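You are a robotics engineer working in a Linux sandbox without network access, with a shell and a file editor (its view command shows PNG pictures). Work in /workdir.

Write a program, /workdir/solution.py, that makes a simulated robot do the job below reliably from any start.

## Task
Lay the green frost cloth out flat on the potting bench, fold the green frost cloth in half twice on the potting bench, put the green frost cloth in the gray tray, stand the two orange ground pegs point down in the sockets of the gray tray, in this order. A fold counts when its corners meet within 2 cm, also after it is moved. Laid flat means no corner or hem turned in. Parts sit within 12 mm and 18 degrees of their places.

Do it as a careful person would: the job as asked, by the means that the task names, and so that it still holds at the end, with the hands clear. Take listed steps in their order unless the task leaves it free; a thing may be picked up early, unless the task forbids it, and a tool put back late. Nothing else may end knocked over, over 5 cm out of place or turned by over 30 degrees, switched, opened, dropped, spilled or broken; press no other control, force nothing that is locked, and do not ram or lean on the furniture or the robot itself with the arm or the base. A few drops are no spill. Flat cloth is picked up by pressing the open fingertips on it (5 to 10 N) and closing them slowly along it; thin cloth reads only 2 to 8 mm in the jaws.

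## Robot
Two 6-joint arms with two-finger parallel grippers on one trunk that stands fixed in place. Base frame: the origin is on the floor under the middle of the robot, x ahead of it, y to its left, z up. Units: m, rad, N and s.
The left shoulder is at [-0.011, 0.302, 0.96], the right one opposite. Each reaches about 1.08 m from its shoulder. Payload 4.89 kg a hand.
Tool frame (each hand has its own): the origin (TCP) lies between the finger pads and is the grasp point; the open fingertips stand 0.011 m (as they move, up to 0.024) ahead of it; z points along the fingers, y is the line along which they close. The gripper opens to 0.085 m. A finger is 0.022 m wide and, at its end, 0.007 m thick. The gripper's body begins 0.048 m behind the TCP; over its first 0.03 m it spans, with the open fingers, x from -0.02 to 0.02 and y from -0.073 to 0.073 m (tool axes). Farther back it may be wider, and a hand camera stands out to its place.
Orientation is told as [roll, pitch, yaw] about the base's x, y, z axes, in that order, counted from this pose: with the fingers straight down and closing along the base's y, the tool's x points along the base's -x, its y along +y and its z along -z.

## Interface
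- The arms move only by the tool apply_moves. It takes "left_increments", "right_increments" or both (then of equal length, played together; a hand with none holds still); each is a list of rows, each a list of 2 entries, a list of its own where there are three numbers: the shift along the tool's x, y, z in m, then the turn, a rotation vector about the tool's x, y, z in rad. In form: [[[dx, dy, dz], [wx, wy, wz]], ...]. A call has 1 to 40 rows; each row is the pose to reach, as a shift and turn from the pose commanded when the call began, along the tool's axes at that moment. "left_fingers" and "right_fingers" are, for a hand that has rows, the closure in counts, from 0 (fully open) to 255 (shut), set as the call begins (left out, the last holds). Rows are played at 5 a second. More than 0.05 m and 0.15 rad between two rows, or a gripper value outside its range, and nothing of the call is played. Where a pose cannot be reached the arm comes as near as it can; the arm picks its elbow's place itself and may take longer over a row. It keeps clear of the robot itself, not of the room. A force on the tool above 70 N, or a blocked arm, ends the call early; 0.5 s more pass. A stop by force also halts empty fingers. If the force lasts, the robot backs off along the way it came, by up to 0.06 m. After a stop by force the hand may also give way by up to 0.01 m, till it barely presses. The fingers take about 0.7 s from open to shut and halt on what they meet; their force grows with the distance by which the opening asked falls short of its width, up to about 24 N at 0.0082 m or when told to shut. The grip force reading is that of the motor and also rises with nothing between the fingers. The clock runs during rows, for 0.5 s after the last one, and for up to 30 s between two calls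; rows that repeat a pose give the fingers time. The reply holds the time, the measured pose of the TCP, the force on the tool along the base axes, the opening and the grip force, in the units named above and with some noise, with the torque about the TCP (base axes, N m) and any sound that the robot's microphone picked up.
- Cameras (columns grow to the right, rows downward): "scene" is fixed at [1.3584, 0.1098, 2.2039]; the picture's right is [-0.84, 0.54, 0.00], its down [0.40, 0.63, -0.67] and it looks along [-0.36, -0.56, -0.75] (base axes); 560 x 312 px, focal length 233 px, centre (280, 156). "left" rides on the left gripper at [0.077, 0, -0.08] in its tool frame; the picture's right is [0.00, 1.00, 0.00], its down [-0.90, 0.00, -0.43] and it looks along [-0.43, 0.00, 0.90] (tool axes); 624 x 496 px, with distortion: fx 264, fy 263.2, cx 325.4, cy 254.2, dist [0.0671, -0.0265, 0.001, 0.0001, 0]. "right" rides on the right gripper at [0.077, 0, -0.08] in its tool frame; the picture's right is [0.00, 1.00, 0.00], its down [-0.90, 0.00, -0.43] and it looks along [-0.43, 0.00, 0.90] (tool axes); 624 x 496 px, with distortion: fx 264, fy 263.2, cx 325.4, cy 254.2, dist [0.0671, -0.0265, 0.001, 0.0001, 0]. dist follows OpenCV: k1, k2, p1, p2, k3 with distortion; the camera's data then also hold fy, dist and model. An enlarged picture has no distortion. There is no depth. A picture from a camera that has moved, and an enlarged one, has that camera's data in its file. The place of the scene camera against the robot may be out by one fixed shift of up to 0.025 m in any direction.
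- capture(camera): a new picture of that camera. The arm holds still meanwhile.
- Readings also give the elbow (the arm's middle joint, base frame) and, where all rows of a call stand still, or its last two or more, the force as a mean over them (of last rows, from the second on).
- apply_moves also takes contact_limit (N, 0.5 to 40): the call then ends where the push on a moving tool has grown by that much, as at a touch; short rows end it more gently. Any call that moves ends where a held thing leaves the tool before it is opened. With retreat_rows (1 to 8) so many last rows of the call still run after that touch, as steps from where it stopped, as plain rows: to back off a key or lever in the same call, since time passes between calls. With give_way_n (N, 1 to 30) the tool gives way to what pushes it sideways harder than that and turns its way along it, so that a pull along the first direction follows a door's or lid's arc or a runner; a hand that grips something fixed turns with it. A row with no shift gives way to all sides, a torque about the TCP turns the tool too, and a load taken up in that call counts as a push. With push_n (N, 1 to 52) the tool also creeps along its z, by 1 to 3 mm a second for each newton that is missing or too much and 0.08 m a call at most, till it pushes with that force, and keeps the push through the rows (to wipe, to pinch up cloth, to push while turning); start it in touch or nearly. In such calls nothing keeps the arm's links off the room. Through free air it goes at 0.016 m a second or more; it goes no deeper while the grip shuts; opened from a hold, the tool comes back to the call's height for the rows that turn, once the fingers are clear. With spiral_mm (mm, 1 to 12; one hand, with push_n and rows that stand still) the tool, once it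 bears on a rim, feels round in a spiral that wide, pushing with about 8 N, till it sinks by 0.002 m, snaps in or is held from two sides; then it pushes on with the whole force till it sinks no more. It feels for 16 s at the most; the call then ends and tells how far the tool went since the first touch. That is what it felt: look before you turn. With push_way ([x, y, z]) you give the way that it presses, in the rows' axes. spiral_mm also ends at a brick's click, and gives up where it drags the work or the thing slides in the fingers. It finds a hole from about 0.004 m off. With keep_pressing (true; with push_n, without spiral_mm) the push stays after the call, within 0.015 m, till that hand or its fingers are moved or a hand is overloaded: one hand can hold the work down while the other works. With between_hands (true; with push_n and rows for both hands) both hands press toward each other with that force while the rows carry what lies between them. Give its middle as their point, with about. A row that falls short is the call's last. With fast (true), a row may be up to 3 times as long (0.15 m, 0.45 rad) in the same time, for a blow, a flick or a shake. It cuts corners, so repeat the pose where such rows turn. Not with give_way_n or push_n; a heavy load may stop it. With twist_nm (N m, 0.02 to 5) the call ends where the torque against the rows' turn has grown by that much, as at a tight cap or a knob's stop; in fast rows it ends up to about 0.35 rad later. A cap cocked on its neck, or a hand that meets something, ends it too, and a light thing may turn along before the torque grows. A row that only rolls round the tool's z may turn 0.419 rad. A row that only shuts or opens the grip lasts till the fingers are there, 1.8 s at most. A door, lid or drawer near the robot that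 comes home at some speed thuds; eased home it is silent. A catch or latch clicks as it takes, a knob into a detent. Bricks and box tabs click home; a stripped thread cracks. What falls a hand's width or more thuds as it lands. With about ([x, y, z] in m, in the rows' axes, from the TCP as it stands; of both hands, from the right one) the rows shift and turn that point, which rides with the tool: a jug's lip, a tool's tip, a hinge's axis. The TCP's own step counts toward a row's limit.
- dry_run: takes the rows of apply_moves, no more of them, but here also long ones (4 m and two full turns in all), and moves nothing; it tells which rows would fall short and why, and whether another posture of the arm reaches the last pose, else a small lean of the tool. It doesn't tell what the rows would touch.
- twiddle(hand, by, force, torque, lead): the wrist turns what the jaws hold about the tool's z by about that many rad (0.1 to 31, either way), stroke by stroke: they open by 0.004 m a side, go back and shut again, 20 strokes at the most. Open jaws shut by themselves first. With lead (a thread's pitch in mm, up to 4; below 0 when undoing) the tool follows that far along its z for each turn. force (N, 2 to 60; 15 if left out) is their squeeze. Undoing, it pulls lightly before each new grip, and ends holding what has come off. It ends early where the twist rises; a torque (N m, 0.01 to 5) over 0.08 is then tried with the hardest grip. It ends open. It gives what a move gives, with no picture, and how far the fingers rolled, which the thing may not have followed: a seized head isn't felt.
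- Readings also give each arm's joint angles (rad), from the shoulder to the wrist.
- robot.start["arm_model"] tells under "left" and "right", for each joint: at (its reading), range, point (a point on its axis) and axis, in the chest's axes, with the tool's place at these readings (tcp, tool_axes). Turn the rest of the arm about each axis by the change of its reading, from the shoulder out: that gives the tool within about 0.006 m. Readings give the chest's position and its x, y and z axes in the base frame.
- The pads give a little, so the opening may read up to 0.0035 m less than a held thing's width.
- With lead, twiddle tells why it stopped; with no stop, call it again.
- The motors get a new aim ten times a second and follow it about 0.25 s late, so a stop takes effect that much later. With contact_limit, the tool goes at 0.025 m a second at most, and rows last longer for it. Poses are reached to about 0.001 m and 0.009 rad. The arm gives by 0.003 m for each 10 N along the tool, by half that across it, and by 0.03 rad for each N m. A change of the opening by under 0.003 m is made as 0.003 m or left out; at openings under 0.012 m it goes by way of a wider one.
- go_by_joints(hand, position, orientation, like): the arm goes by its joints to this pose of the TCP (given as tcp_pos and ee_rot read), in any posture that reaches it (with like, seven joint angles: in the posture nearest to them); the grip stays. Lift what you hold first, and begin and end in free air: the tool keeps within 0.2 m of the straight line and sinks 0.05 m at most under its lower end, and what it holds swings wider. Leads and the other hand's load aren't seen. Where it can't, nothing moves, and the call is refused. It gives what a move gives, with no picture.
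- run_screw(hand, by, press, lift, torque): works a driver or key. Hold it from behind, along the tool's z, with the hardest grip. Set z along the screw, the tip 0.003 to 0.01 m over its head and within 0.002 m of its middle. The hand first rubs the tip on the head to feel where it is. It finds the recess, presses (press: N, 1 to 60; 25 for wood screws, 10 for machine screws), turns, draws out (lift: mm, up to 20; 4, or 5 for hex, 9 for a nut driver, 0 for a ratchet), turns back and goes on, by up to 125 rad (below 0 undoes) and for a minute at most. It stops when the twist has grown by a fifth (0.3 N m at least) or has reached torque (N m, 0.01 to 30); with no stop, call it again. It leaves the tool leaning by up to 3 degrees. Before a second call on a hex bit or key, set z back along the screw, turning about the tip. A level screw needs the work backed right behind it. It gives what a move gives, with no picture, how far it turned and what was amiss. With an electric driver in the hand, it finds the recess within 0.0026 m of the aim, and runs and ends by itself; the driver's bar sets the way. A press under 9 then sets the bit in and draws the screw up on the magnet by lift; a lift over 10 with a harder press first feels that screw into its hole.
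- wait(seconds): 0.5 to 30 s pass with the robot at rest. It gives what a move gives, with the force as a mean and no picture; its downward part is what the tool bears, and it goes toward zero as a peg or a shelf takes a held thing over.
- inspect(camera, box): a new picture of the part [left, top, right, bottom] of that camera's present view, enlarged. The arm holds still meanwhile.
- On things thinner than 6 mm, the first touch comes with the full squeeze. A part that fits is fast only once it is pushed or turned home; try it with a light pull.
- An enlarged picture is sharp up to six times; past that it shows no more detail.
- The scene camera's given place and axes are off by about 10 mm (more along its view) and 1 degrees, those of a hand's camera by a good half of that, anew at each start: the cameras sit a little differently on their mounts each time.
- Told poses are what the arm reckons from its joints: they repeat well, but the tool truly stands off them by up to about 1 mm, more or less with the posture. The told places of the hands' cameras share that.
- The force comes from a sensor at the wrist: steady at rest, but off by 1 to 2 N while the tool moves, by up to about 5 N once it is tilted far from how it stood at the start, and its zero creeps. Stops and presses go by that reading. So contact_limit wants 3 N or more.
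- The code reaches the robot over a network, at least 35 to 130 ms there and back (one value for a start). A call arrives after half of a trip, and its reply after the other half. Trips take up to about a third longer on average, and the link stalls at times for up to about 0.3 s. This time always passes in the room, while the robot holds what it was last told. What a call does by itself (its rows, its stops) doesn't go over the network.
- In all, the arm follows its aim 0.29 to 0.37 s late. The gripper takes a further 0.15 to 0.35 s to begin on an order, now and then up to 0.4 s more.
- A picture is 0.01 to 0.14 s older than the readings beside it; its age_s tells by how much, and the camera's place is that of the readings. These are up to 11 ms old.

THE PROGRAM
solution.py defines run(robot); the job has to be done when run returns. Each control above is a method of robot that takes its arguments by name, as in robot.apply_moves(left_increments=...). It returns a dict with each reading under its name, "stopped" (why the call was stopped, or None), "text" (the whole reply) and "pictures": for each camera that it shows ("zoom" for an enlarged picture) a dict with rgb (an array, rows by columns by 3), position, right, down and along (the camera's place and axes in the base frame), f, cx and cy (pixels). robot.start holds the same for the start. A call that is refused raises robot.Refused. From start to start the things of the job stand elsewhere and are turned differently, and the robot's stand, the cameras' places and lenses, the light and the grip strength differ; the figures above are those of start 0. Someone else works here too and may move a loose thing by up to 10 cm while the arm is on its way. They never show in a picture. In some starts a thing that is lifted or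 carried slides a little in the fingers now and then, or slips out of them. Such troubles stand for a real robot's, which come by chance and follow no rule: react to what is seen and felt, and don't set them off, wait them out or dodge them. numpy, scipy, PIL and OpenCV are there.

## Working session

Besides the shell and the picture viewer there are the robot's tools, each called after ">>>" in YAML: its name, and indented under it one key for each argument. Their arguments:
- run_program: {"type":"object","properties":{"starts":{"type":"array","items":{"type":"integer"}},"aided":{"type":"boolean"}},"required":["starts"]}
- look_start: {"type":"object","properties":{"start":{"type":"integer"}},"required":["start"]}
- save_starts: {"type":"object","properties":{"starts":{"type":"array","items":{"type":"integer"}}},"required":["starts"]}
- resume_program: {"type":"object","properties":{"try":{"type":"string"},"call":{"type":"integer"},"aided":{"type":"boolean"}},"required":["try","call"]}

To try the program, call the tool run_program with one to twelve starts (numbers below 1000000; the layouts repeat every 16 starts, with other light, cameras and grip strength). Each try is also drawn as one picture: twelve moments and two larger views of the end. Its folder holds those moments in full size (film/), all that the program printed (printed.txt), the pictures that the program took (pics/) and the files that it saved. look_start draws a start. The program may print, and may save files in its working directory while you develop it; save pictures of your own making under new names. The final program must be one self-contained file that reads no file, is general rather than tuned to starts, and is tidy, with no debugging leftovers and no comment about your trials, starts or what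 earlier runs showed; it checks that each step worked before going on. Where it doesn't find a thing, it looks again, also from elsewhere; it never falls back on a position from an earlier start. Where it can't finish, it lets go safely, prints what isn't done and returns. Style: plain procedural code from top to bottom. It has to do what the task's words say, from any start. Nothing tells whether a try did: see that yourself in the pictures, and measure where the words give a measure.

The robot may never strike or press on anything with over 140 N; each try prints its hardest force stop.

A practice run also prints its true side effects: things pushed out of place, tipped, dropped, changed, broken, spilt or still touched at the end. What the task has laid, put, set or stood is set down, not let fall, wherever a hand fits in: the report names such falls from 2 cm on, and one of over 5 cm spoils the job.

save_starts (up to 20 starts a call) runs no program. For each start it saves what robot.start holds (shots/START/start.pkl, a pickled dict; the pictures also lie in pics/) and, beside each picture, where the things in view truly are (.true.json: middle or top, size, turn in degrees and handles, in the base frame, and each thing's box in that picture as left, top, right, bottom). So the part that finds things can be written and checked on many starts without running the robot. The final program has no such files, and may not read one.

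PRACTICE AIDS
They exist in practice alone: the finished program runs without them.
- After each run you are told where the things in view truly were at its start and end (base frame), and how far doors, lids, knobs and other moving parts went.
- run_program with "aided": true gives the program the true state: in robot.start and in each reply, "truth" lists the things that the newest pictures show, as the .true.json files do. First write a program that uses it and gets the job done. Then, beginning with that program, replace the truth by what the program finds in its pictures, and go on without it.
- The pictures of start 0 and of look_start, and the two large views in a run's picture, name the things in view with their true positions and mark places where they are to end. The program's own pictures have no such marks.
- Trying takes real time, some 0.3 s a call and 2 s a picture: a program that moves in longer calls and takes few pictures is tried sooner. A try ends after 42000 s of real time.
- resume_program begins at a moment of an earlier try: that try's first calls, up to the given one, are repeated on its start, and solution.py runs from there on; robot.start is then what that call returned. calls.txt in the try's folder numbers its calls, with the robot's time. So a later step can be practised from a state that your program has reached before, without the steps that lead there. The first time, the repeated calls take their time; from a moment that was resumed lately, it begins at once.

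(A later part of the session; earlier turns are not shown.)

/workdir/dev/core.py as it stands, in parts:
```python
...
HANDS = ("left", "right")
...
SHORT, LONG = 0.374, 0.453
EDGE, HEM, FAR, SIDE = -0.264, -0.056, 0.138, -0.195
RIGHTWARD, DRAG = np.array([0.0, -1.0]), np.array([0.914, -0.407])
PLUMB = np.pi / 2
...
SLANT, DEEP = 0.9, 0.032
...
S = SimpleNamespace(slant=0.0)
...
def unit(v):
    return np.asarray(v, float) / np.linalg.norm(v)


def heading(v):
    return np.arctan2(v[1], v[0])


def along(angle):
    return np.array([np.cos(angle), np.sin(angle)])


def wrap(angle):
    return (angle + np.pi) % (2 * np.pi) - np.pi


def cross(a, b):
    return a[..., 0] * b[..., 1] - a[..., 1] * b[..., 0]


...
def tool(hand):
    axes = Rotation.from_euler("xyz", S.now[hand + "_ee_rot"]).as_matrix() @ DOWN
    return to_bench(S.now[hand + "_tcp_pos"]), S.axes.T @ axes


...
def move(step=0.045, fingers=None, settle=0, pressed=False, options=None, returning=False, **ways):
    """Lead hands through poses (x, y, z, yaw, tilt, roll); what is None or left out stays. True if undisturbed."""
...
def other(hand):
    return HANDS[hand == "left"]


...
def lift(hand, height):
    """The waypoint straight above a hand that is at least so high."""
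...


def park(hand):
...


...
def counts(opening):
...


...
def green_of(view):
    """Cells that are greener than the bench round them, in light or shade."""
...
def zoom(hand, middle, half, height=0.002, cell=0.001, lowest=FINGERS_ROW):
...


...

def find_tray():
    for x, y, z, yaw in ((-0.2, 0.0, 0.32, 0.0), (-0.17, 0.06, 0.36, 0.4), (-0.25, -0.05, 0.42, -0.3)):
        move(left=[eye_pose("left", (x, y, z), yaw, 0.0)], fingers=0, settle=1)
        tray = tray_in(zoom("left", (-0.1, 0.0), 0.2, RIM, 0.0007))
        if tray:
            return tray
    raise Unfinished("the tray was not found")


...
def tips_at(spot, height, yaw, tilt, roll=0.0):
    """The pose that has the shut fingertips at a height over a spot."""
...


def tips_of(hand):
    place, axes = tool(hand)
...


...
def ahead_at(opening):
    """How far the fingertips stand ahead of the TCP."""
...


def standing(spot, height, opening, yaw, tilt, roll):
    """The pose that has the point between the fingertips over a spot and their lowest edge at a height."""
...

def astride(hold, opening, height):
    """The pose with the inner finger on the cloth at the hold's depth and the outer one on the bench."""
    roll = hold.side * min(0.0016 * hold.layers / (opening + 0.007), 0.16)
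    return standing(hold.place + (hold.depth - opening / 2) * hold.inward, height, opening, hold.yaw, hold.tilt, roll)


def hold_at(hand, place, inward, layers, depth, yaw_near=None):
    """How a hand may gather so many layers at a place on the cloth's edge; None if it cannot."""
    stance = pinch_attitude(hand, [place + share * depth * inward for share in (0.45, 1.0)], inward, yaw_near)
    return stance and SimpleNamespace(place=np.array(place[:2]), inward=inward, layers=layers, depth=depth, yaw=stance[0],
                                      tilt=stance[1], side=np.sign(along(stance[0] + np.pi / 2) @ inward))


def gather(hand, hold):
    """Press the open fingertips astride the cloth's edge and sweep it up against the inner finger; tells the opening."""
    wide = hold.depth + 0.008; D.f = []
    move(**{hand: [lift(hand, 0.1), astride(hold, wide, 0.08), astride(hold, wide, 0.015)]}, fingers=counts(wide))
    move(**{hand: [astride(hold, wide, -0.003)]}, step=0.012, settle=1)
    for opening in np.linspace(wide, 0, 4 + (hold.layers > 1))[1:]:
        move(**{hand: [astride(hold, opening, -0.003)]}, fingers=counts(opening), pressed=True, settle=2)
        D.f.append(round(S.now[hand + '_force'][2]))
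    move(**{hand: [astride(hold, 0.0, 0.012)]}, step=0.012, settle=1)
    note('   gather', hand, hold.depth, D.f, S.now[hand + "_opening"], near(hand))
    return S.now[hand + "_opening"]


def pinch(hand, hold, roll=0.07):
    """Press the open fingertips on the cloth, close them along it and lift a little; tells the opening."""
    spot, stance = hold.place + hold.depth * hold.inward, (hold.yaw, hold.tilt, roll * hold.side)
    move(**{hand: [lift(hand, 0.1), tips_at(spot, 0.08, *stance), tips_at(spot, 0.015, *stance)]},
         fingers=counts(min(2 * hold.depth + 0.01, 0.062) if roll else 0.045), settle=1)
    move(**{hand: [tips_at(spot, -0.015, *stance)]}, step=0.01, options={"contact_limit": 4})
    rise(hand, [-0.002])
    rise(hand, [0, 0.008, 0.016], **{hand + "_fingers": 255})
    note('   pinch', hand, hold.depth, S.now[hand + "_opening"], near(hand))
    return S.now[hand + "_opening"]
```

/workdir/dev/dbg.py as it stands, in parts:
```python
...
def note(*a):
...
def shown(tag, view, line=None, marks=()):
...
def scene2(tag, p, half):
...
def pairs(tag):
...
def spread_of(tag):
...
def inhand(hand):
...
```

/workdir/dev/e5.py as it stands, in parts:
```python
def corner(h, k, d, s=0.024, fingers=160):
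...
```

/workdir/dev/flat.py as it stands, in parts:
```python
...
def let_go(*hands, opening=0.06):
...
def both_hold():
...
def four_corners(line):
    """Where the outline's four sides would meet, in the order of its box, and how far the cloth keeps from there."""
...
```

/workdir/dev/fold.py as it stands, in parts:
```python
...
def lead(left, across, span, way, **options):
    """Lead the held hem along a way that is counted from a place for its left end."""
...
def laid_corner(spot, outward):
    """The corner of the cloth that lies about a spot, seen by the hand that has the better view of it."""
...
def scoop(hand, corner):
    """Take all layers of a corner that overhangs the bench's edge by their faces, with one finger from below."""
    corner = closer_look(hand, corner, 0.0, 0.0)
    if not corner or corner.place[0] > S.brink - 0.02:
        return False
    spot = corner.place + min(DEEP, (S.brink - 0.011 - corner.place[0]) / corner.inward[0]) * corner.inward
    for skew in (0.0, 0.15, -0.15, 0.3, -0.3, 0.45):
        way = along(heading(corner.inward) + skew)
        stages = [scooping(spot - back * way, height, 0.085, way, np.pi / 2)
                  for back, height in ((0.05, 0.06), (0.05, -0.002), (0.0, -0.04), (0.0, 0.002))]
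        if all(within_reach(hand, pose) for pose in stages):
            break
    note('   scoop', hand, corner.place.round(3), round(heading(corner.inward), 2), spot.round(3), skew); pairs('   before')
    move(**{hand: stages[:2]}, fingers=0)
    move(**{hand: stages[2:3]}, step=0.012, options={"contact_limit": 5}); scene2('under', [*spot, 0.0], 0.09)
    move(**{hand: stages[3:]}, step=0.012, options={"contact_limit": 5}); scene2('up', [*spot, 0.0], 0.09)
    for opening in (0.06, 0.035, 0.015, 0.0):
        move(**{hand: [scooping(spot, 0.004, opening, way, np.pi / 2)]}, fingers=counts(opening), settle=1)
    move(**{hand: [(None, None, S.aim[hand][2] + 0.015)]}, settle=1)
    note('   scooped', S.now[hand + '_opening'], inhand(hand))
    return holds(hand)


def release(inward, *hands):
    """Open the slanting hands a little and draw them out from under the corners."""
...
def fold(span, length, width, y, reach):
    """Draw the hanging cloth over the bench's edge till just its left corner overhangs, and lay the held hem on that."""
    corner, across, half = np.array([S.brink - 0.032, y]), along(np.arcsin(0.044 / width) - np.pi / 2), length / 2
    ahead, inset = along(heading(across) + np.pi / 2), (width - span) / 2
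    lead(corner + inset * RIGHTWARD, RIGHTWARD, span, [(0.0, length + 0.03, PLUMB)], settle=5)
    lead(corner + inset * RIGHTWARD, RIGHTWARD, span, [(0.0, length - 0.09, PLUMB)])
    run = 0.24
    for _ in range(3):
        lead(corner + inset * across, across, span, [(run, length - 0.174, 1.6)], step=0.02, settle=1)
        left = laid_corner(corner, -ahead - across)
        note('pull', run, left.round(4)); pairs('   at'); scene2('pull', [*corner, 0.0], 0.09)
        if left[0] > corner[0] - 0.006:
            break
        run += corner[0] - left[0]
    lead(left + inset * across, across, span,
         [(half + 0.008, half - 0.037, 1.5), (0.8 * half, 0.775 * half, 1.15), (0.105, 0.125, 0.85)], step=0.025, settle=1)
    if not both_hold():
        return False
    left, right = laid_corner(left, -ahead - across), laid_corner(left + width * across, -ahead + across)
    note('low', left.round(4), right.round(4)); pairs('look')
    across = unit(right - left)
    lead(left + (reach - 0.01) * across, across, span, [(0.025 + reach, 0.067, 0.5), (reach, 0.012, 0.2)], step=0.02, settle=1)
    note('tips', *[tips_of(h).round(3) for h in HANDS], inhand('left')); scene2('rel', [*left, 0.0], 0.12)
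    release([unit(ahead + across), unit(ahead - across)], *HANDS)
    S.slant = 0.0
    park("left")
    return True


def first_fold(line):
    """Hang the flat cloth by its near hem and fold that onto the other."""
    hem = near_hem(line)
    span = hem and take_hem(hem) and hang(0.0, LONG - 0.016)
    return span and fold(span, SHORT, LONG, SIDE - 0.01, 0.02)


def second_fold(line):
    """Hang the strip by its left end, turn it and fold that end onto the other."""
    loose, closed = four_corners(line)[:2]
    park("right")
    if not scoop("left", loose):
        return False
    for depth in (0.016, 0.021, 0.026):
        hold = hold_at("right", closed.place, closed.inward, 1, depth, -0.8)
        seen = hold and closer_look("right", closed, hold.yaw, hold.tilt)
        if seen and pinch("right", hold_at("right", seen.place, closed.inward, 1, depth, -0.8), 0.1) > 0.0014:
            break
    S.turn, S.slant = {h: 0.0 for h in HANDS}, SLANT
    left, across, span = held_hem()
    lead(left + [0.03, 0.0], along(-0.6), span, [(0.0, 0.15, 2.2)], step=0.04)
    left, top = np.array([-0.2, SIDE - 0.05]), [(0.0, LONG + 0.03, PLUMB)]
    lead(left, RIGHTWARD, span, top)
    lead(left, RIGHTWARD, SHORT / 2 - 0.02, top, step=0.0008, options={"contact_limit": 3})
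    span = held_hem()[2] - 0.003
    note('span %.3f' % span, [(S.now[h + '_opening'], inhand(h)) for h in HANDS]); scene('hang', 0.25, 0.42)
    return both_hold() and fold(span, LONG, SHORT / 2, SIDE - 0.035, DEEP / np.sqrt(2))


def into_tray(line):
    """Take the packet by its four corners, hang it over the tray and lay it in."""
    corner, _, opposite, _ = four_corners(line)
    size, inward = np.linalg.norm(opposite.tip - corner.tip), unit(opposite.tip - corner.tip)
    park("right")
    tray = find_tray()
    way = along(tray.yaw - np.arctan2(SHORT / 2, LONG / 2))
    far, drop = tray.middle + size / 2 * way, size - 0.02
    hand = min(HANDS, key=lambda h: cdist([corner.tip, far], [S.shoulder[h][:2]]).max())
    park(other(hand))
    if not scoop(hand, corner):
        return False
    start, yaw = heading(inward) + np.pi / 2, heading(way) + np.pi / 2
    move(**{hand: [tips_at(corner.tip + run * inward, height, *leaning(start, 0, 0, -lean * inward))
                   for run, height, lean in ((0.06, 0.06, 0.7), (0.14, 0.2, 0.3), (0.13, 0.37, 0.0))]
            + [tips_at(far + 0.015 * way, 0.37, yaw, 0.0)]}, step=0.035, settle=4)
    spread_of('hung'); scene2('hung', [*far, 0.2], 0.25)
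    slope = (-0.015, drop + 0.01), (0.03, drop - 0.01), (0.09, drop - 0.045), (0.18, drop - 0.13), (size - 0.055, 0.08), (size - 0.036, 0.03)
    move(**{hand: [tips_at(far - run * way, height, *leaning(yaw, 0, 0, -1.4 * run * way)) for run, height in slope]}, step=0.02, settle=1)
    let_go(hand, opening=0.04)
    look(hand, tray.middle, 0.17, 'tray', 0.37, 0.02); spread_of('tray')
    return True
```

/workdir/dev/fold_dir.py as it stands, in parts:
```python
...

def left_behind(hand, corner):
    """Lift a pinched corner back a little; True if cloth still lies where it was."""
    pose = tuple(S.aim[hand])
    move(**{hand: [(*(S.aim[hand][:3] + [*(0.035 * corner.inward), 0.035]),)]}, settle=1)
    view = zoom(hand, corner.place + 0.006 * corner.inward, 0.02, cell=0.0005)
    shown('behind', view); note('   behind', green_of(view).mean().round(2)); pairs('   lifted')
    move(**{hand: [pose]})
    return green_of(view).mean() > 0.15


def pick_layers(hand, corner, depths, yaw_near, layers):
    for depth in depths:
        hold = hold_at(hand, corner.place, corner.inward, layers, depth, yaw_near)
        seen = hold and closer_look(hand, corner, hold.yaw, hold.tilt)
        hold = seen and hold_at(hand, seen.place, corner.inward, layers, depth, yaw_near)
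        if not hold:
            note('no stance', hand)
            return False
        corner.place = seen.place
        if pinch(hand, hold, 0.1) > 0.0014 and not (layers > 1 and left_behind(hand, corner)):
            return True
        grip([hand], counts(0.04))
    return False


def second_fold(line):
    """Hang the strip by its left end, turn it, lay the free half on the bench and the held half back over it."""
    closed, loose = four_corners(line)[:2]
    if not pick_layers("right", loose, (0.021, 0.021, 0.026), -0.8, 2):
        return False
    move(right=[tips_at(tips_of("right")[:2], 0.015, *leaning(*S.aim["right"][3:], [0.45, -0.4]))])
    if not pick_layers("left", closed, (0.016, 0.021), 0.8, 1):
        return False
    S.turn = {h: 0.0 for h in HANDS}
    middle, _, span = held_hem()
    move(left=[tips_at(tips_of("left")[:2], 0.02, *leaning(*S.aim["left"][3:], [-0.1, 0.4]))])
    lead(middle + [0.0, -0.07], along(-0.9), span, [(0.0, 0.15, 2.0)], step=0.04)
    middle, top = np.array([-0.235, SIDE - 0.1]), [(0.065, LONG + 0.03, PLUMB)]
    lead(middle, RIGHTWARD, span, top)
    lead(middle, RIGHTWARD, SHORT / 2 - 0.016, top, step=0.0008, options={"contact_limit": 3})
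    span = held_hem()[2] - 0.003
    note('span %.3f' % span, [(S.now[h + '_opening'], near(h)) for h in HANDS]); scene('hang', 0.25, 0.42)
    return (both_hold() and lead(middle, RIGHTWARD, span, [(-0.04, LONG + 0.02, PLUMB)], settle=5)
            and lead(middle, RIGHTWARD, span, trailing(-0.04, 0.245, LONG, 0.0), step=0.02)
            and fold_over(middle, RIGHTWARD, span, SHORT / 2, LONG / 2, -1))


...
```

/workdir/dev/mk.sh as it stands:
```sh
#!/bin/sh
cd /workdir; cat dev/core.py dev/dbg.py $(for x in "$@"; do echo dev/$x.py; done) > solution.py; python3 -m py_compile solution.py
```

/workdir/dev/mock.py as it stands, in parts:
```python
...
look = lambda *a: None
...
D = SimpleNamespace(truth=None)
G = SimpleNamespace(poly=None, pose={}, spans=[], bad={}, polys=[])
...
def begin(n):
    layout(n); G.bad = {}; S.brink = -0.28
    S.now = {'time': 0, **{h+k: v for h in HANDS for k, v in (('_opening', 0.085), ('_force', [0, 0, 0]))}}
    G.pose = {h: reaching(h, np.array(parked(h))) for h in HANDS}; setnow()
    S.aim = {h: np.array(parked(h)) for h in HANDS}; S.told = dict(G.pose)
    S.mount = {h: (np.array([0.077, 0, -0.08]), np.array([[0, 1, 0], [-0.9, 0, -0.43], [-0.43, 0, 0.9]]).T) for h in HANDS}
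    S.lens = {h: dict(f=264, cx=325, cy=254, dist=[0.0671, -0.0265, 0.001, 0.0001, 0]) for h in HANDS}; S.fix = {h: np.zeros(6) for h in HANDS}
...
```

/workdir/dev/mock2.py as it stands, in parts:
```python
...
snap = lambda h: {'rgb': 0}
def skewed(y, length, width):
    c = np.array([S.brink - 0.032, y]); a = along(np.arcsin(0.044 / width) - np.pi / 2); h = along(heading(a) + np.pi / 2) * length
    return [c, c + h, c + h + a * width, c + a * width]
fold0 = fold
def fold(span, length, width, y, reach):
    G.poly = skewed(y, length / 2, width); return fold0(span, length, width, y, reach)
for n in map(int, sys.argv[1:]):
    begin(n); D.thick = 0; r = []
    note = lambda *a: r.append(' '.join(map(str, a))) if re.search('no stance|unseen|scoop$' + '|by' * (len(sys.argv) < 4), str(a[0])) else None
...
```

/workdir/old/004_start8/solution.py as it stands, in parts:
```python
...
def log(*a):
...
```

```bash
cd /workdir; cut -c1-190 runs/073_start14/log.txt | grep -vE ' open |by '; dev/v.sh 073 'pull|rel|under|up|hang|p2|tray|hung' 7 250
```

```text
  220 brink -0.2851 [-1.1, 0.0, 0.0]
  228 area 1.00 gaps [6, 5, 2, 4] dent 5 T 1.0
  228 FLAT box [[-197,-191],[178,-189],[180,-643],[-192,-645]] sides [375. 454. 372. 454.] gaps [6, 5, 2, 4] dent 5 area 0.999
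  236    pinch right 0.016 0.0015 k2 23
  246    pinch right 0.015 0.0019 k2 8
  256    pinch left 0.016 0.0019 k1 14
  267 span 0.414 [(0.0019, 'k1 14', 90), (0.0019, 'k2 7', -90)] [-0.5, 1.0, -0.6]
  275 pull 0.24 [-0.2981 -0.2045]
  275    at K [[-309,-208,-9],[-79,-198,209],[-35,-626,211],[-258,-653,1]] d [317. 431. 308. 448.]
  278 low [-0.3029 -0.2069] [-0.2571 -0.6506]
  278 look K [[-309,-208,-10],[-192,-217,136],[-145,-630,139],[-258,-653,1]] d [187. 416. 180. 448.]
  281 tips [-0.281 -0.225  0.012] [-0.24  -0.616  0.013] k0(2,33,21) k1(5,1,-10)
  290 F1 K [[-310,-208,-8],[-299,-211,13],[-267,-641,6],[-258,-653,1]] d [ 24. 431.  16. 448.]
  290 F1 box [[-308,-194],[-128,-177],[-86,-632],[-274,-654]] sides [180. 457. 189. 461.] gaps [13, 2, 1, 17] dent 12 area 0.501
  296    scoop left [-0.312 -0.207] -0.65 [-0.296 -0.219] 0.0
  296    before K [[-310,-208,-8],[-299,-211,13],[-267,-641,6],[-258,-653,1]] d [ 24. 431.  16. 448.]
  313    scooped 0.0022 k0(-0,1,-18) k1(-5,-0,-13)
  322   STOP stopped in row 3 (right hand): the held thing left the tool; the commanded pose is now the measured one
  322    pinch right 0.016 0.0 k1 164
  331    pinch right 0.021 0.0019 k1 155
  339 span 0.148 [(0.0022, 'k0(-3,-0,-17) k1(-3,-1,-14)'), (0.0019, '')]
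  347 pull 0.24 [-0.2858 -0.2033]
  347    at K [[-81,-184,293],[-81,-187,291],[-307,-224,-68],[-285,-217,-74]] d [  4. 425.  24. 421.]
  350 low [-0.2867 -0.2011] [-0.2861 -0.3913]
  350 look K [[-183,-194,140],[-183,-195,137],[-308,-230,-77],[-280,-223,-77]] d [  3. 250.  29. 240.]
  354 tips [-0.264 -0.224  0.013] [-0.263 -0.352  0.014] k0(-5,0,-17) k1(-3,-1,-14)
  363 F2 K [[-300,-214,9],[-300,-212,0],[-313,-230,-78],[-282,-222,-75]] max3 89 max2 32
  363 F2 box [[-308,-210],[-123,-161],[-99,-355],[-295,-393]] sides [191. 195. 199. 184.] gaps [7, 1, 2, 3] dent 7 area 0.220
  375    scoop left [-0.323 -0.22 ] -0.16 [-0.296 -0.224] 0.0
  375    before K [[-300,-214,9],[-300,-212,0],[-313,-230,-78],[-282,-222,-75]] d [ 9. 81. 32. 86.]
  393    scooped 0.0022 k0(-7,0,-10) k1(-3,1,6)
  399 hung K [[107,-85,379],[113,-88,365],[-91,-135,18],[-93,-134,15]] max3 418 max2 212
  412 tray K [[-79,70,31],[-77,67,18],[-91,-135,15],[-90,-133,17]] max3 207 max2 206
(500, 3136, 3)
```

View /workdir/dev/m.png

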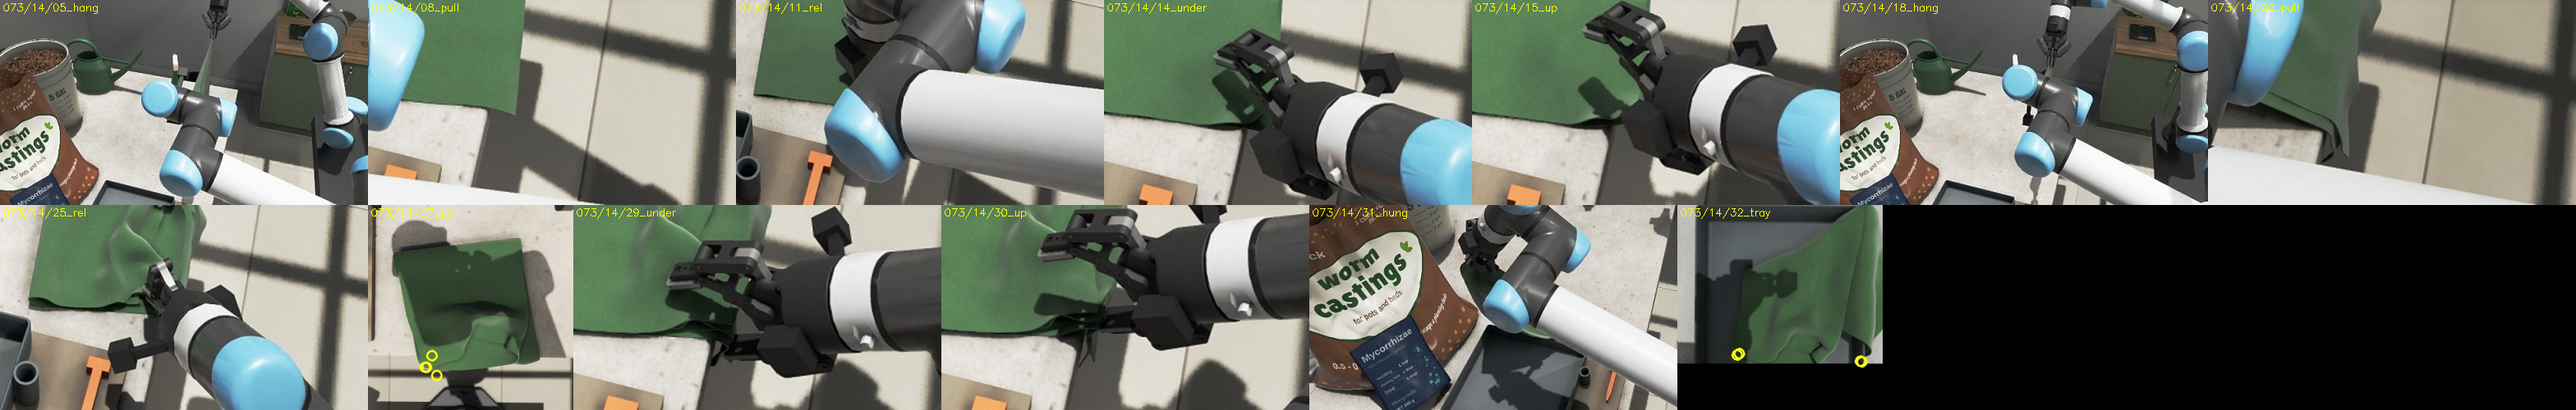

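```bash
cd /workdir
python3 - <<'E'
exec(open('dev/ed.py').read())
cut('fold','    lead(corner + inset * RIGHTWARD, RIGHTWARD, span, [(0.0, length + 0.03','    if not both_hold():','''    lead(corner + inset * across, across, span, [(-0.03, length + 0.02, PLUMB)], settle=5)
    laid = np.arange(0.04, half - 0.03, 0.02)
    heights = length - 0.015 - laid
    runs = 0.005 + laid / 2 * (1 + np.log(4 * heights / laid))
    lead(corner + inset * across, across, span, [(-0.03, length - 0.05, PLUMB), *zip(runs, heights, PLUMB + runs)], step=0.02, settle=1)
    left = laid_corner(corner, -ahead - across)
    note('pull', left.round(4)); pairs('   at'); scene2('pull', [*corner, 0.0], 0.09)
    left[0] -= 0.3 * max(S.brink - left[0], 0.0)
    lead(left + inset * across, across, span,
         [(half + 0.008, half - 0.037, 1.5), (0.8 * half, 0.775 * half, 1.15), (0.105, 0.125, 0.85)], step=0.025, settle=1)
''')
sub('fold','''    across = unit(right - left)
''','''    left[0] -= 0.3 * max(S.brink - left[0], 0.0)
    across = unit(right - left)
''')
sub('fold','''    for skew in (0.0, 0.15''','''    S.depth = np.linalg.norm(spot - corner.place)
    for skew in (0.0, 0.15''')
sub('fold','SIDE - 0.035, DEEP / np.sqrt(2))','SIDE - 0.035, (S.depth - 0.004) / np.sqrt(2))')
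sub('fold','(0.016, 0.021, 0.026)','(0.021, 0.021, 0.026)')
sub('fold','SIDE - 0.01, 0.02)','SIDE - 0.01, 0.016)')
sub('fold',"; scene2('under', [*spot, 0.0], 0.09)",""); sub('fold',"; scene2('up', [*spot, 0.0], 0.09)","")
E
dev/mk.sh flat fold main
```

```text
(no output)
```

>>> resume_program:
  try: "071_start14"
  call: 104
  aided: true

```text
start 14: the program ran to its end; ended at 402 s after 107 calls; force stops 0; side effects: none; picture: runs/074_start14/film.png
truly, at the start (base frame, m): green frost cloth middle [0.789, -0.185, 0.828], its own corners [[0.78, -0.066, 0.801], [0.687, -0.142, 0.816], [0.849, -0.288, 0.807], [0.803, -0.12, 0.839]], 16% lying open; potting bench top [1.11, 0.41, 0.8], turned -90.0 degrees; gray tray top [0.864, 0.25, 0.817], turned -90.0 degrees; orange ground peg middle [0.637, 0.318, 0.82], turned 180.0 degrees; orange ground peg middle [0.637, 0.182, 0.82], turned 0.0 degrees; frost kit board middle [0.812, 0.25, 0.806], turned -90.0 degrees; gray tray middle [0.851, 0.25, 0.838], turned -90.0 degrees
truly, at the end (base frame, m): green frost cloth middle [0.854, 0.267, 0.824], its own corners [[0.754, 0.348, 0.844], [0.748, 0.333, 0.834], [0.735, 0.316, 0.84], [0.759, 0.311, 0.818]], 25% lying open; potting bench top [1.11, 0.41, 0.8], turned -90.0 degrees; gray tray top [0.864, 0.25, 0.817], turned -90.0 degrees; orange ground peg middle [0.637, 0.318, 0.82], turned -180.0 degrees; orange ground peg middle [0.637, 0.182, 0.82], turned 0.0 degrees; gray tray middle [0.851, 0.25, 0.838], turned -90.0 degrees; frost kit board middle [0.812, 0.25, 0.806], turned -90.0 degrees; pouch top middle [1.169, 0.293, 0.927]; mycorrhizae pouch middle [1.109, 0.328, 0.854], turned -121.0 degrees; ball of twine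 middle [0.982, 0.482, 0.835], turned -89.0 degrees; small spray bottle trigger middle [0.93, -0.564, 0.98], turned to -0.0 degrees (shut 0.0, open 20.0); potting scoop middle [0.847, 0.55, 0.821], turned -94.0 degrees; small spray bottle middle [0.92, -0.535, 0.912], turned 110.0 degrees; measuring spoon middle [1.16, 0.456, 0.804], turned -25.0 degrees; plant label middle [0.975, 0.569, 0.801], turned -89.0 degrees; worm castings sack middle [1.293, 0.179, 0.905], turned -125.0 degrees
truly, parts that move: small spray bottle trigger turns from 0 (shut) to 20 (open) degrees: -0 at the start, -0 to -0 on the way, -0 at the end
```

```bash
cd /workdir; cut -c1-190 runs/074_start14/log.txt | grep -vE ' open |by |before' | tail -n +4; dev/v.sh 074 'pull|rel|p2|tray|hung' 7 250
```

```text
  236    pinch right 0.016 0.0015 k2 23
  246    pinch right 0.015 0.0019 k2 8
  256    pinch left 0.016 0.0019 k1 13
  266 span 0.409 [(0.0019, 'k1 15', 90), (0.0019, 'k2 8', -90)] [-0.5, 1.0, -0.7]
  274 pull [-0.2928 -0.2005]
  274    at K [[-309,-205,-19],[-115,-203,230],[-73,-625,233],[-274,-654,1]] d [316. 423. 309. 451.]
  277 low [-0.292  -0.2024] [-0.2735 -0.6523]
  277 look K [[-307,-205,-23],[-189,-215,136],[-145,-621,140],[-274,-654,1]] d [198. 409. 193. 451.]
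  280 tips [-0.277 -0.218  0.012] [-0.259 -0.606  0.012] k0(13,37,26) k1(5,0,-10)
  290 F1 K [[-313,-206,-19],[-295,-204,14],[-286,-632,8],[-274,-655,1]] d [ 38. 428.  27. 451.]
  290 F1 box [[-307,-188],[-134,-180],[-104,-634],[-290,-657]] sides [173. 455. 187. 470.] gaps [15, 0, 0, 17] dent 14 area 0.498
  295    scoop left [-0.316 -0.205] -0.65 [-0.296 -0.22 ] 0.0
  312    scooped 0.0022 k0(3,1,-25) k1(-14,-0,-17)
  321    pinch right 0.021 0.0022 k1 144
  330 span 0.142 [(0.0022, 'k0(0,-0,-25) k1(-12,-1,-17)'), (0.0022, '')]
  339 pull [-0.2915 -0.2197]
  339    at K [[-73,-176,276],[-67,-190,279],[-317,-241,-19],[-291,-234,-36]] d [ 16. 392.  32. 385.]
  342 low [-0.2912 -0.2197] [-0.297  -0.4098]
  342 look K [[-189,-206,145],[-194,-219,145],[-316,-241,-20],[-290,-234,-37]] d [ 14. 206.  32. 210.]
  345 tips [-0.278 -0.234  0.012] [-0.279 -0.357  0.013] k0(-2,0,-25) k1(-12,-1,-17) k2(-41,-25,-8) k3(-10,-44,22)
  355 F2 K [[-315,-223,-16],[-310,-240,-25],[-315,-254,-40],[-287,-242,-44]] max3 44 max2 34
  355 F2 box [[-316,-219],[-119,-186],[-85,-376],[-308,-418]] sides [200. 193. 226. 198.] gaps [10, 0, 4, 0] dent 7 area 0.246
  367    scoop left [-0.318 -0.223] -0.74 [-0.296 -0.244] 0.0
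  383    scooped 0.0059 k0(-2,3,-40) k1(14,3,-31) k2(36,9,-26) k3(6,13,17)
  389 hung K [[95,-94,406],[91,-105,392],[83,-123,380],[117,-98,349]] max3 61 max2 42
  402 tray K [[-109,98,44],[-115,83,34],[-128,66,40],[-105,61,18]] max3 45 max2 37
(250, 2740, 3)
```

View /workdir/dev/m.png

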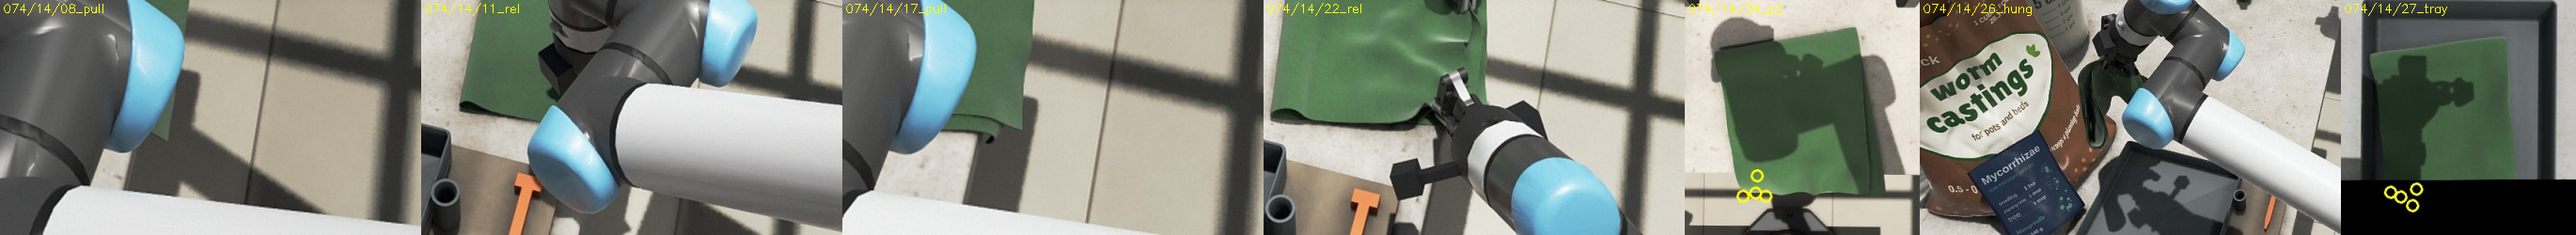

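```bash
cd /workdir
python3 - <<'E'
exec(open('dev/ed.py').read())
cut('core','def astride(','def hold_at(','''def astride(hold, opening, height, step):
    """The pose with the inner finger on the cloth at the hold's depth and the outer one lower by a step."""
    roll = hold.side * np.clip(step / (opening + 0.007), -0.16, 0.16)
    return standing(hold.place + (hold.depth - opening / 2) * hold.inward, height, opening, hold.yaw, hold.tilt, roll)


def wrench(hand):
    return np.array([S.now[hand + "_force"], S.now[hand + "_ft_torque"]]) @ S.axes


def finger_loads(hand, hold, zero):
    """What the inner fingertip bears, and what the outer one."""
    opening, (force, torque) = S.now[hand + "_opening"], wrench(hand) - zero
    torque = torque - np.cross(ahead_at(opening) * tool(hand)[1][:, 2], force)
    surplus = torque @ np.cross([*hold.inward, 0], [0, 0, 1]) / (opening / 2 + 0.0035)
    return (force[2] + surplus) / 2, (force[2] - surplus) / 2


''')
cut('core','def gather(','def pinch(','''def gather(hand, hold):
    """Press both fingertips evenly astride the cloth's edge and sweep it up against the inner one; tells the opening."""
    wide, step, height = hold.depth + 0.008, 0.0008 * hold.layers, -0.005; D.f = []
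    move(**{hand: [lift(hand, 0.1), astride(hold, wide, 0.08, step), astride(hold, wide, 0.02, step)]}, fingers=counts(wide), settle=3)
    zero = wrench(hand)
    move(**{hand: [astride(hold, wide, height, step)]}, step=0.012, settle=3)
    for opening in (wide, *np.arange(wide, 0.014, -0.008), 0.0):
        inner, outer = finger_loads(hand, hold, zero); D.f.append('%.0f/%.0f' % (inner, outer))
        step += np.clip((inner - outer) / 12000, -0.0008, 0.0008) * (S.now[hand + "_opening"] > 0.03)
        height += np.clip(inner + outer - 9, -5, 5) * 0.0003
        move(**{hand: [astride(hold, opening, height, step)]}, fingers=counts(opening), pressed=True, settle=3)
    move(**{hand: [astride(hold, 0.0, 0.012, step)]}, step=0.012, settle=1)
    note('   gather', hand, hold.depth, ' '.join(D.f), S.now[hand + "_opening"], inhand(hand))
    return S.now[hand + "_opening"]


''')
cut('fold','def fold(','def first_fold(','''def fold(span, length, width, corner, skew, reach):
    """Draw the hanging cloth over the bench's edge till its left corner is at a place, and lay the held hem on the other."""
    across, half, inset = along(skew - np.pi / 2), length / 2, (width - span) / 2
    ahead, start = along(skew), np.array([S.brink - 0.035, corner[1] - inset])
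    lead(start, RIGHTWARD, span, [(0.0, length + 0.02, PLUMB)], settle=5)
    lead(start, RIGHTWARD, span, [(0.0, length - 0.06, PLUMB)])
    run = 0.09 + 0.35 * length
    for _ in range(4):
        lead(corner + inset * across, across, span, [(run, length - 0.174, 1.6)], step=0.02, settle=1)
        lag = (corner - laid_corner(corner + width * across, across - ahead)) @ ahead
        note('pull %.3f lag %.3f' % (run, lag)); pairs('   at')
        if lag < 0.003:
            break
        run += min(lag, 0.015)
    left = laid_corner(corner, -ahead - across)
    lead(left + inset * across, across, span,
         [(half + 0.008, half - 0.037, 1.5), (0.8 * half, 0.775 * half, 1.15), (0.115, 0.12, 0.85)], step=0.025, settle=1)
    if not both_hold():
        return False
    left, right = laid_corner(left, -ahead - across), laid_corner(left + width * across, across - ahead)
    note('low', left.round(4), right.round(4)); pairs('look')
    left[0] -= 0.35 * max(S.brink - left[0], 0.0)
    across = unit(right - left)
    lead(left + (reach - 0.01) * across, across, span, [(reach + 0.055, 0.055, 0.5), (reach + 0.03, 0.022, 0.2), (reach, 0.014, 0.2)], step=0.02, settle=1)
    note('tips', *[tips_of(h).round(3) for h in HANDS], inhand('left')); scene2('rel', [*left, 0.0], 0.12)
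    release([unit(ahead + across), unit(ahead - across)], *HANDS)
    S.slant = 0.0
    park("left")
    return True


''')
sub('fold','fold(span, SHORT, LONG, SIDE - 0.01, 0.016)','fold(span, SHORT, LONG, np.array([S.brink - 0.023, SIDE - 0.01]), 0.1, 0.016)')
sub('fold','fold(span, LONG, SHORT / 2, SIDE - 0.035, (S.depth - 0.004) / np.sqrt(2))','fold(span, LONG, SHORT / 2, np.array([S.brink + 0.03, SIDE - 0.03]), 0.0, (S.depth + 0.002) / np.sqrt(2))')
sub('fold','corner.place[0] > S.brink - 0.02','corner.place[0] > S.brink - 0.016')
cut('fold','def into_tray(',None,'''def left_behind(hand, corner):
    """Lift a gathered corner back a little; True if cloth still lies where it was."""
    move(**{hand: [(*(S.aim[hand][:3] + [*(0.02 * corner.inward), 0.04]),)]}, settle=1)
    view = zoom(hand, corner.place + 0.012 * corner.inward, 0.02, cell=0.0005)
    shown('behind', view); note('   behind', green_of(view).mean().round(2), inhand(hand))
    return green_of(view).mean() > 0.05


def into_tray(line):
    """Take the packet by its four corners, hang it over the tray and lay it in."""
    corner, _, opposite, _ = four_corners(line)
    size, inward = np.linalg.norm(opposite.tip - corner.tip), unit(opposite.tip - corner.tip)
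    park("right")
    tray = find_tray()
    way = along(tray.yaw - np.arctan2(SHORT / 2, LONG / 2))
    far, drop = tray.middle + size / 2 * way, size - 0.018
    hand = min(HANDS, key=lambda h: cdist([corner.tip, far], [S.shoulder[h][:2]]).max())
    park(other(hand))
    hold = hold_at(hand, corner.tip, inward, 4, 0.05)
    gather(hand, hold)
    left_behind(hand, hold)
    start = S.aim[hand][3]
    yaw = start + wrap(heading(way) - heading(inward))
    move(**{hand: [tips_at(corner.tip + run * inward, height, start, 0.0) for run, height in ((0.14, 0.2), (0.13, 0.37))]
            + [tips_at(far + 0.025 * way, 0.37, yaw, 0.0)]}, step=0.035, settle=4)
    spread_of('hung'); scene2('hung', [*far, 0.2], 0.25)
    slope = (-0.025, drop + 0.01), (0.02, drop - 0.01), (0.08, drop - 0.045), (0.17, drop - 0.13), (size - 0.08, 0.08), (size - 0.06, 0.035)
    move(**{hand: [tips_at(far - run * way, height, yaw, 0.0) for run, height in slope]}, step=0.02, settle=1)
    let_go(hand, opening=0.05)
    look(hand, tray.middle - [0.06, 0], 0.2, 'tray', 0.37, 0.02); spread_of('tray')
    return True
''')
cut('mock2','def skewed','for n in','''fold0 = fold
def fold(span, length, width, c, skew, reach):
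    a, h = along(skew - np.pi / 2) * width, along(skew) * length / 2
    G.poly = [c, c + h, c + h + a, c + a]; return fold0(span, length, width, c, skew, reach)
''')
sub('mock',"('_force', [0, 0, 0])","('_force', [0, 0, 4]), ('_ft_torque', [0, 0, 0])")
sub('core','zero = wrench(hand)','zero = wrench(hand)')
sub('mock','def find_tray():','finger_loads = lambda *a: (4.5, 4.5)\ndef find_tray():')
E
python3 dev/mock2.py 14 0 1 9 5 11 10 7 15 | cut -c1-130 | grep -v 'tray right pinch'; dev/mk.sh flat fold main
```

```text
14 t 142 [True, ' scoop left [-0.303 -0.205] -0.68 [-0.291 -0.215] 0.0', True, True]
     tray left lead<fold 0.014 [[-0.22, -0.22, 0.04], [-0.21, -0.39, 0.04]]
0 t 148 [True, ' scoop left [-0.303 -0.205] -0.68 [-0.291 -0.215] 0.0', True, True]
     tray left lead<fold 0.014 [[-0.22, -0.22, 0.04], [-0.21, -0.39, 0.04]]
1 t 150 [True, ' scoop left [-0.303 -0.205] -0.68 [-0.291 -0.215] 0.0', True, True]
     arms release<fold 0.02 [[-0.33, -0.19, 0.15], [-0.27, -0.66, 0.15]]
     arms park<fold 0.043 [[-0.33, -0.19, 0.2], [-0.27, -0.66, 0.15]]
     arms lead<fold 0.013 [[-0.32, -0.22, 0.49], [-0.31, -0.41, 0.49]]
     strain left lead<fold 0.021 [[-0.02, -0.23, 0.28], [-0.0, -0.41, 0.3]]
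     tray left lead<fold 0.014 [[-0.22, -0.22, 0.04], [-0.21, -0.39, 0.04]]
9 t 146 [True, ' scoop left [-0.303 -0.205] -0.68 [-0.291 -0.215] 0.0', True, True]
     tray left lead<fold 0.014 [[-0.22, -0.22, 0.04], [-0.21, -0.39, 0.04]]
5 t 142 [True, ' scoop left [-0.303 -0.205] -0.68 [-0.291 -0.215] 0.0', True, True]
     tray left lead<fold 0.014 [[-0.22, -0.22, 0.04], [-0.21, -0.39, 0.04]]
11 t 149 [True, ' scoop left [-0.303 -0.205] -0.68 [-0.291 -0.215] 0.45', True, True]
     beamk left scoop<second_fold 0.016 [[-0.29, -0.21, 0.01], [-0.13, -0.8, 0.36]]
     beam left scoop<second_fold 0.006 [[-0.29, -0.21, 0.01], [-0.13, -0.8, 0.36]]
     strain left park<fold 0.002 [[-0.17, 0.03, 0.26], [-0.27, -0.42, 0.14]]
10 t 143 [True, ' scoop left [-0.303 -0.205] -0.68 [-0.291 -0.215] 0.45', True, True]
     tray left lead<fold 0.014 [[-0.22, -0.22, 0.04], [-0.21, -0.39, 0.04]]
7 t 144 [True, ' scoop left [-0.303 -0.205] -0.68 [-0.291 -0.215] 0.0', True, True]
     tray left lead<fold 0.014 [[-0.22, -0.22, 0.04], [-0.21, -0.39, 0.04]]
15 t 144 [True, ' scoop left [-0.303 -0.205] -0.68 [-0.291 -0.215] 0.15', True, True]
     tray left lead<fold 0.014 [[-0.22, -0.22, 0.04], [-0.21, -0.39, 0.04]]
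```

>>> resume_program:
  try: "071_start14"
  call: 104
  aided: true

```text
start 14: the program ran to its end; ended at 414 s after 126 calls; force stops 0; side effects: none; picture: runs/075_start14/film.png
truly, at the start (base frame, m): green frost cloth middle [0.789, -0.185, 0.828], its own corners [[0.78, -0.066, 0.801], [0.687, -0.142, 0.816], [0.849, -0.288, 0.807], [0.803, -0.12, 0.839]], 16% lying open; potting bench top [1.11, 0.41, 0.8], turned -90.0 degrees; gray tray top [0.864, 0.25, 0.817], turned -90.0 degrees; orange ground peg middle [0.637, 0.318, 0.82], turned 180.0 degrees; orange ground peg middle [0.637, 0.182, 0.82], turned 0.0 degrees; frost kit board middle [0.812, 0.25, 0.806], turned -90.0 degrees; gray tray middle [0.851, 0.25, 0.838], turned -90.0 degrees
truly, at the end (base frame, m): green frost cloth middle [0.894, 0.166, 0.83], its own corners [[0.775, 0.315, 0.83], [0.782, 0.316, 0.821], [0.804, 0.082, 0.802], [0.797, 0.108, 0.823]], 33% lying open; potting bench top [1.11, 0.41, 0.8], turned -90.0 degrees; gray tray top [0.864, 0.25, 0.817], turned -90.0 degrees; orange ground peg middle [0.637, 0.318, 0.82], turned 180.0 degrees; orange ground peg middle [0.637, 0.182, 0.82], turned 0.0 degrees; gray tray middle [0.851, 0.25, 0.838], turned -90.0 degrees; frost kit board middle [0.812, 0.25, 0.806], turned -90.0 degrees; mycorrhizae pouch middle [1.109, 0.328, 0.854], turned -121.0 degrees; pouch top middle [1.169, 0.293, 0.927]; ball of twine middle [0.982, 0.482, 0.835], turned -89.0 degrees; small spray bottle trigger middle [0.93, -0.564, 0.98], turned to -0.0 degrees (shut 0.0, open 20.0); potting scoop middle [0.847, 0.55, 0.821], turned -94.0 degrees; small spray bottle middle [0.92, -0.535, 0.912], turned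 110.0 degrees; plant label middle [0.975, 0.569, 0.801], turned -89.0 degrees
truly, parts that move: small spray bottle trigger turns from 0 (shut) to 20 (open) degrees: -0 at the start, -0 to -0 on the way, -0 at the end
```

```bash
cd /workdir; cut -c1-190 runs/075_start14/log.txt | grep -vE ' open |by |before' | tail -n +4; dev/v.sh 075 'rel|p2|tray|hung|behind' 7 250
```

```text
  236    pinch right 0.016 0.0015 k2 22
  246    pinch right 0.015 0.0019 k2 8
  256    pinch left 0.016 0.0019 k1 14
  266 span 0.409 [(0.0019, 'k1 14', 90), (0.0019, 'k2 8', -90)] [-0.8, 1.7, -0.7]
  274 pull 0.221 lag 0.009
  274    at K [[-304,-213,-34],[-87,-200,211],[-45,-622,213],[-274,-658,1]] d [328. 423. 314. 448.]
  276 pull 0.230 lag 0.001
  276    at K [[-312,-212,-17],[-78,-200,211],[-35,-622,214],[-266,-657,1]] d [327. 425. 316. 448.]
  278 low [-0.3003 -0.2108] [-0.264  -0.6556]
  278 look K [[-312,-212,-16],[-179,-221,131],[-134,-625,136],[-266,-657,1]] d [198. 407. 192. 448.]
  282 tips [-0.289 -0.224  0.015] [-0.252 -0.613  0.014] k0(-2,22,36) k1(6,0,-9)
  291 F1 K [[-309,-213,-21],[-309,-219,3],[-279,-633,9],[-265,-658,1]] d [ 25. 415.  30. 448.]
  291 F1 box [[-306,-201],[-136,-182],[-95,-636],[-285,-661]] sides [171. 457. 191. 461.] gaps [14, 1, 1, 21] dent 18 area 0.490
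  297    scoop left [-0.314 -0.213] -0.61 [-0.296 -0.225] 0.0
  313    scooped 0.0022 k0(2,1,-24) k1(4,-0,-20)
  327    pinch right 0.021 0.003 k1 160
  337 span 0.152 [(0.0022, 'k0(-0,0,-22) k1(6,-1,-20)'), (0.0019, '')]
  345 pull 0.249 lag 0.004
  345    at K [[-7,-229,296],[-8,-227,290],[-243,-211,8],[-245,-193,1]] d [  6. 367.  19. 381.]
  346 pull 0.253 lag 0.005
  346    at K [[-3,-227,296],[-4,-225,290],[-243,-211,8],[-245,-193,1]] d [  6. 370.  19. 383.]
  347 pull 0.258 lag 0.005
  347    at K [[3,-228,296],[2,-225,290],[-243,-211,8],[-245,-193,1]] d [  7. 374.  19. 387.]
  349 pull 0.263 lag 0.005
  349    at K [[7,-227,295],[6,-225,289],[-243,-211,8],[-245,-193,1]] d [  6. 376.  19. 389.]
  352 low [-0.2428 -0.1932] [-0.2579 -0.3778]
  352 look K [[-129,-200,139],[-125,-198,133],[-244,-211,8],[-245,-193,1]] d [  7. 173.  19. 180.]
  356 tips [-0.226 -0.212  0.014] [-0.238 -0.343  0.014] k0(-2,-0,-23) k1(6,-1,-20) k2(-15,-13,-6) k3(-4,-28,-12)
  365 F2 K [[-286,-223,8],[-279,-221,1],[-287,-243,1],[-265,-206,1]] max3 43 max2 43
  365 F2 box [[-286,-200],[-57,-226],[-89,-423],[-304,-409]] sides [231. 200. 216. 209.] gaps [18, 4, 5, 4] dent 16 area 0.257
  394    gather left 0.05 7/2 6/3 6/5 4/4 6/3 5/5 2/7 5/5 0.0022 k0(7,1,-18) k1(12,1,-2) k2(29,10,-1) k3(-10,2,1)
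  395    behind 0.0 k0(7,1,-18) k1(11,1,-2) k2(29,41,43) k3(-11,41,36)
  401 hung K [[117,-115,384],[125,-121,369],[-58,-158,1],[-64,-142,27]] max3 423 max2 190
  414 tray K [[-88,65,30],[-81,66,21],[-61,-169,2],[-68,-143,23]] max3 236 max2 235
(250, 2094, 3)
```

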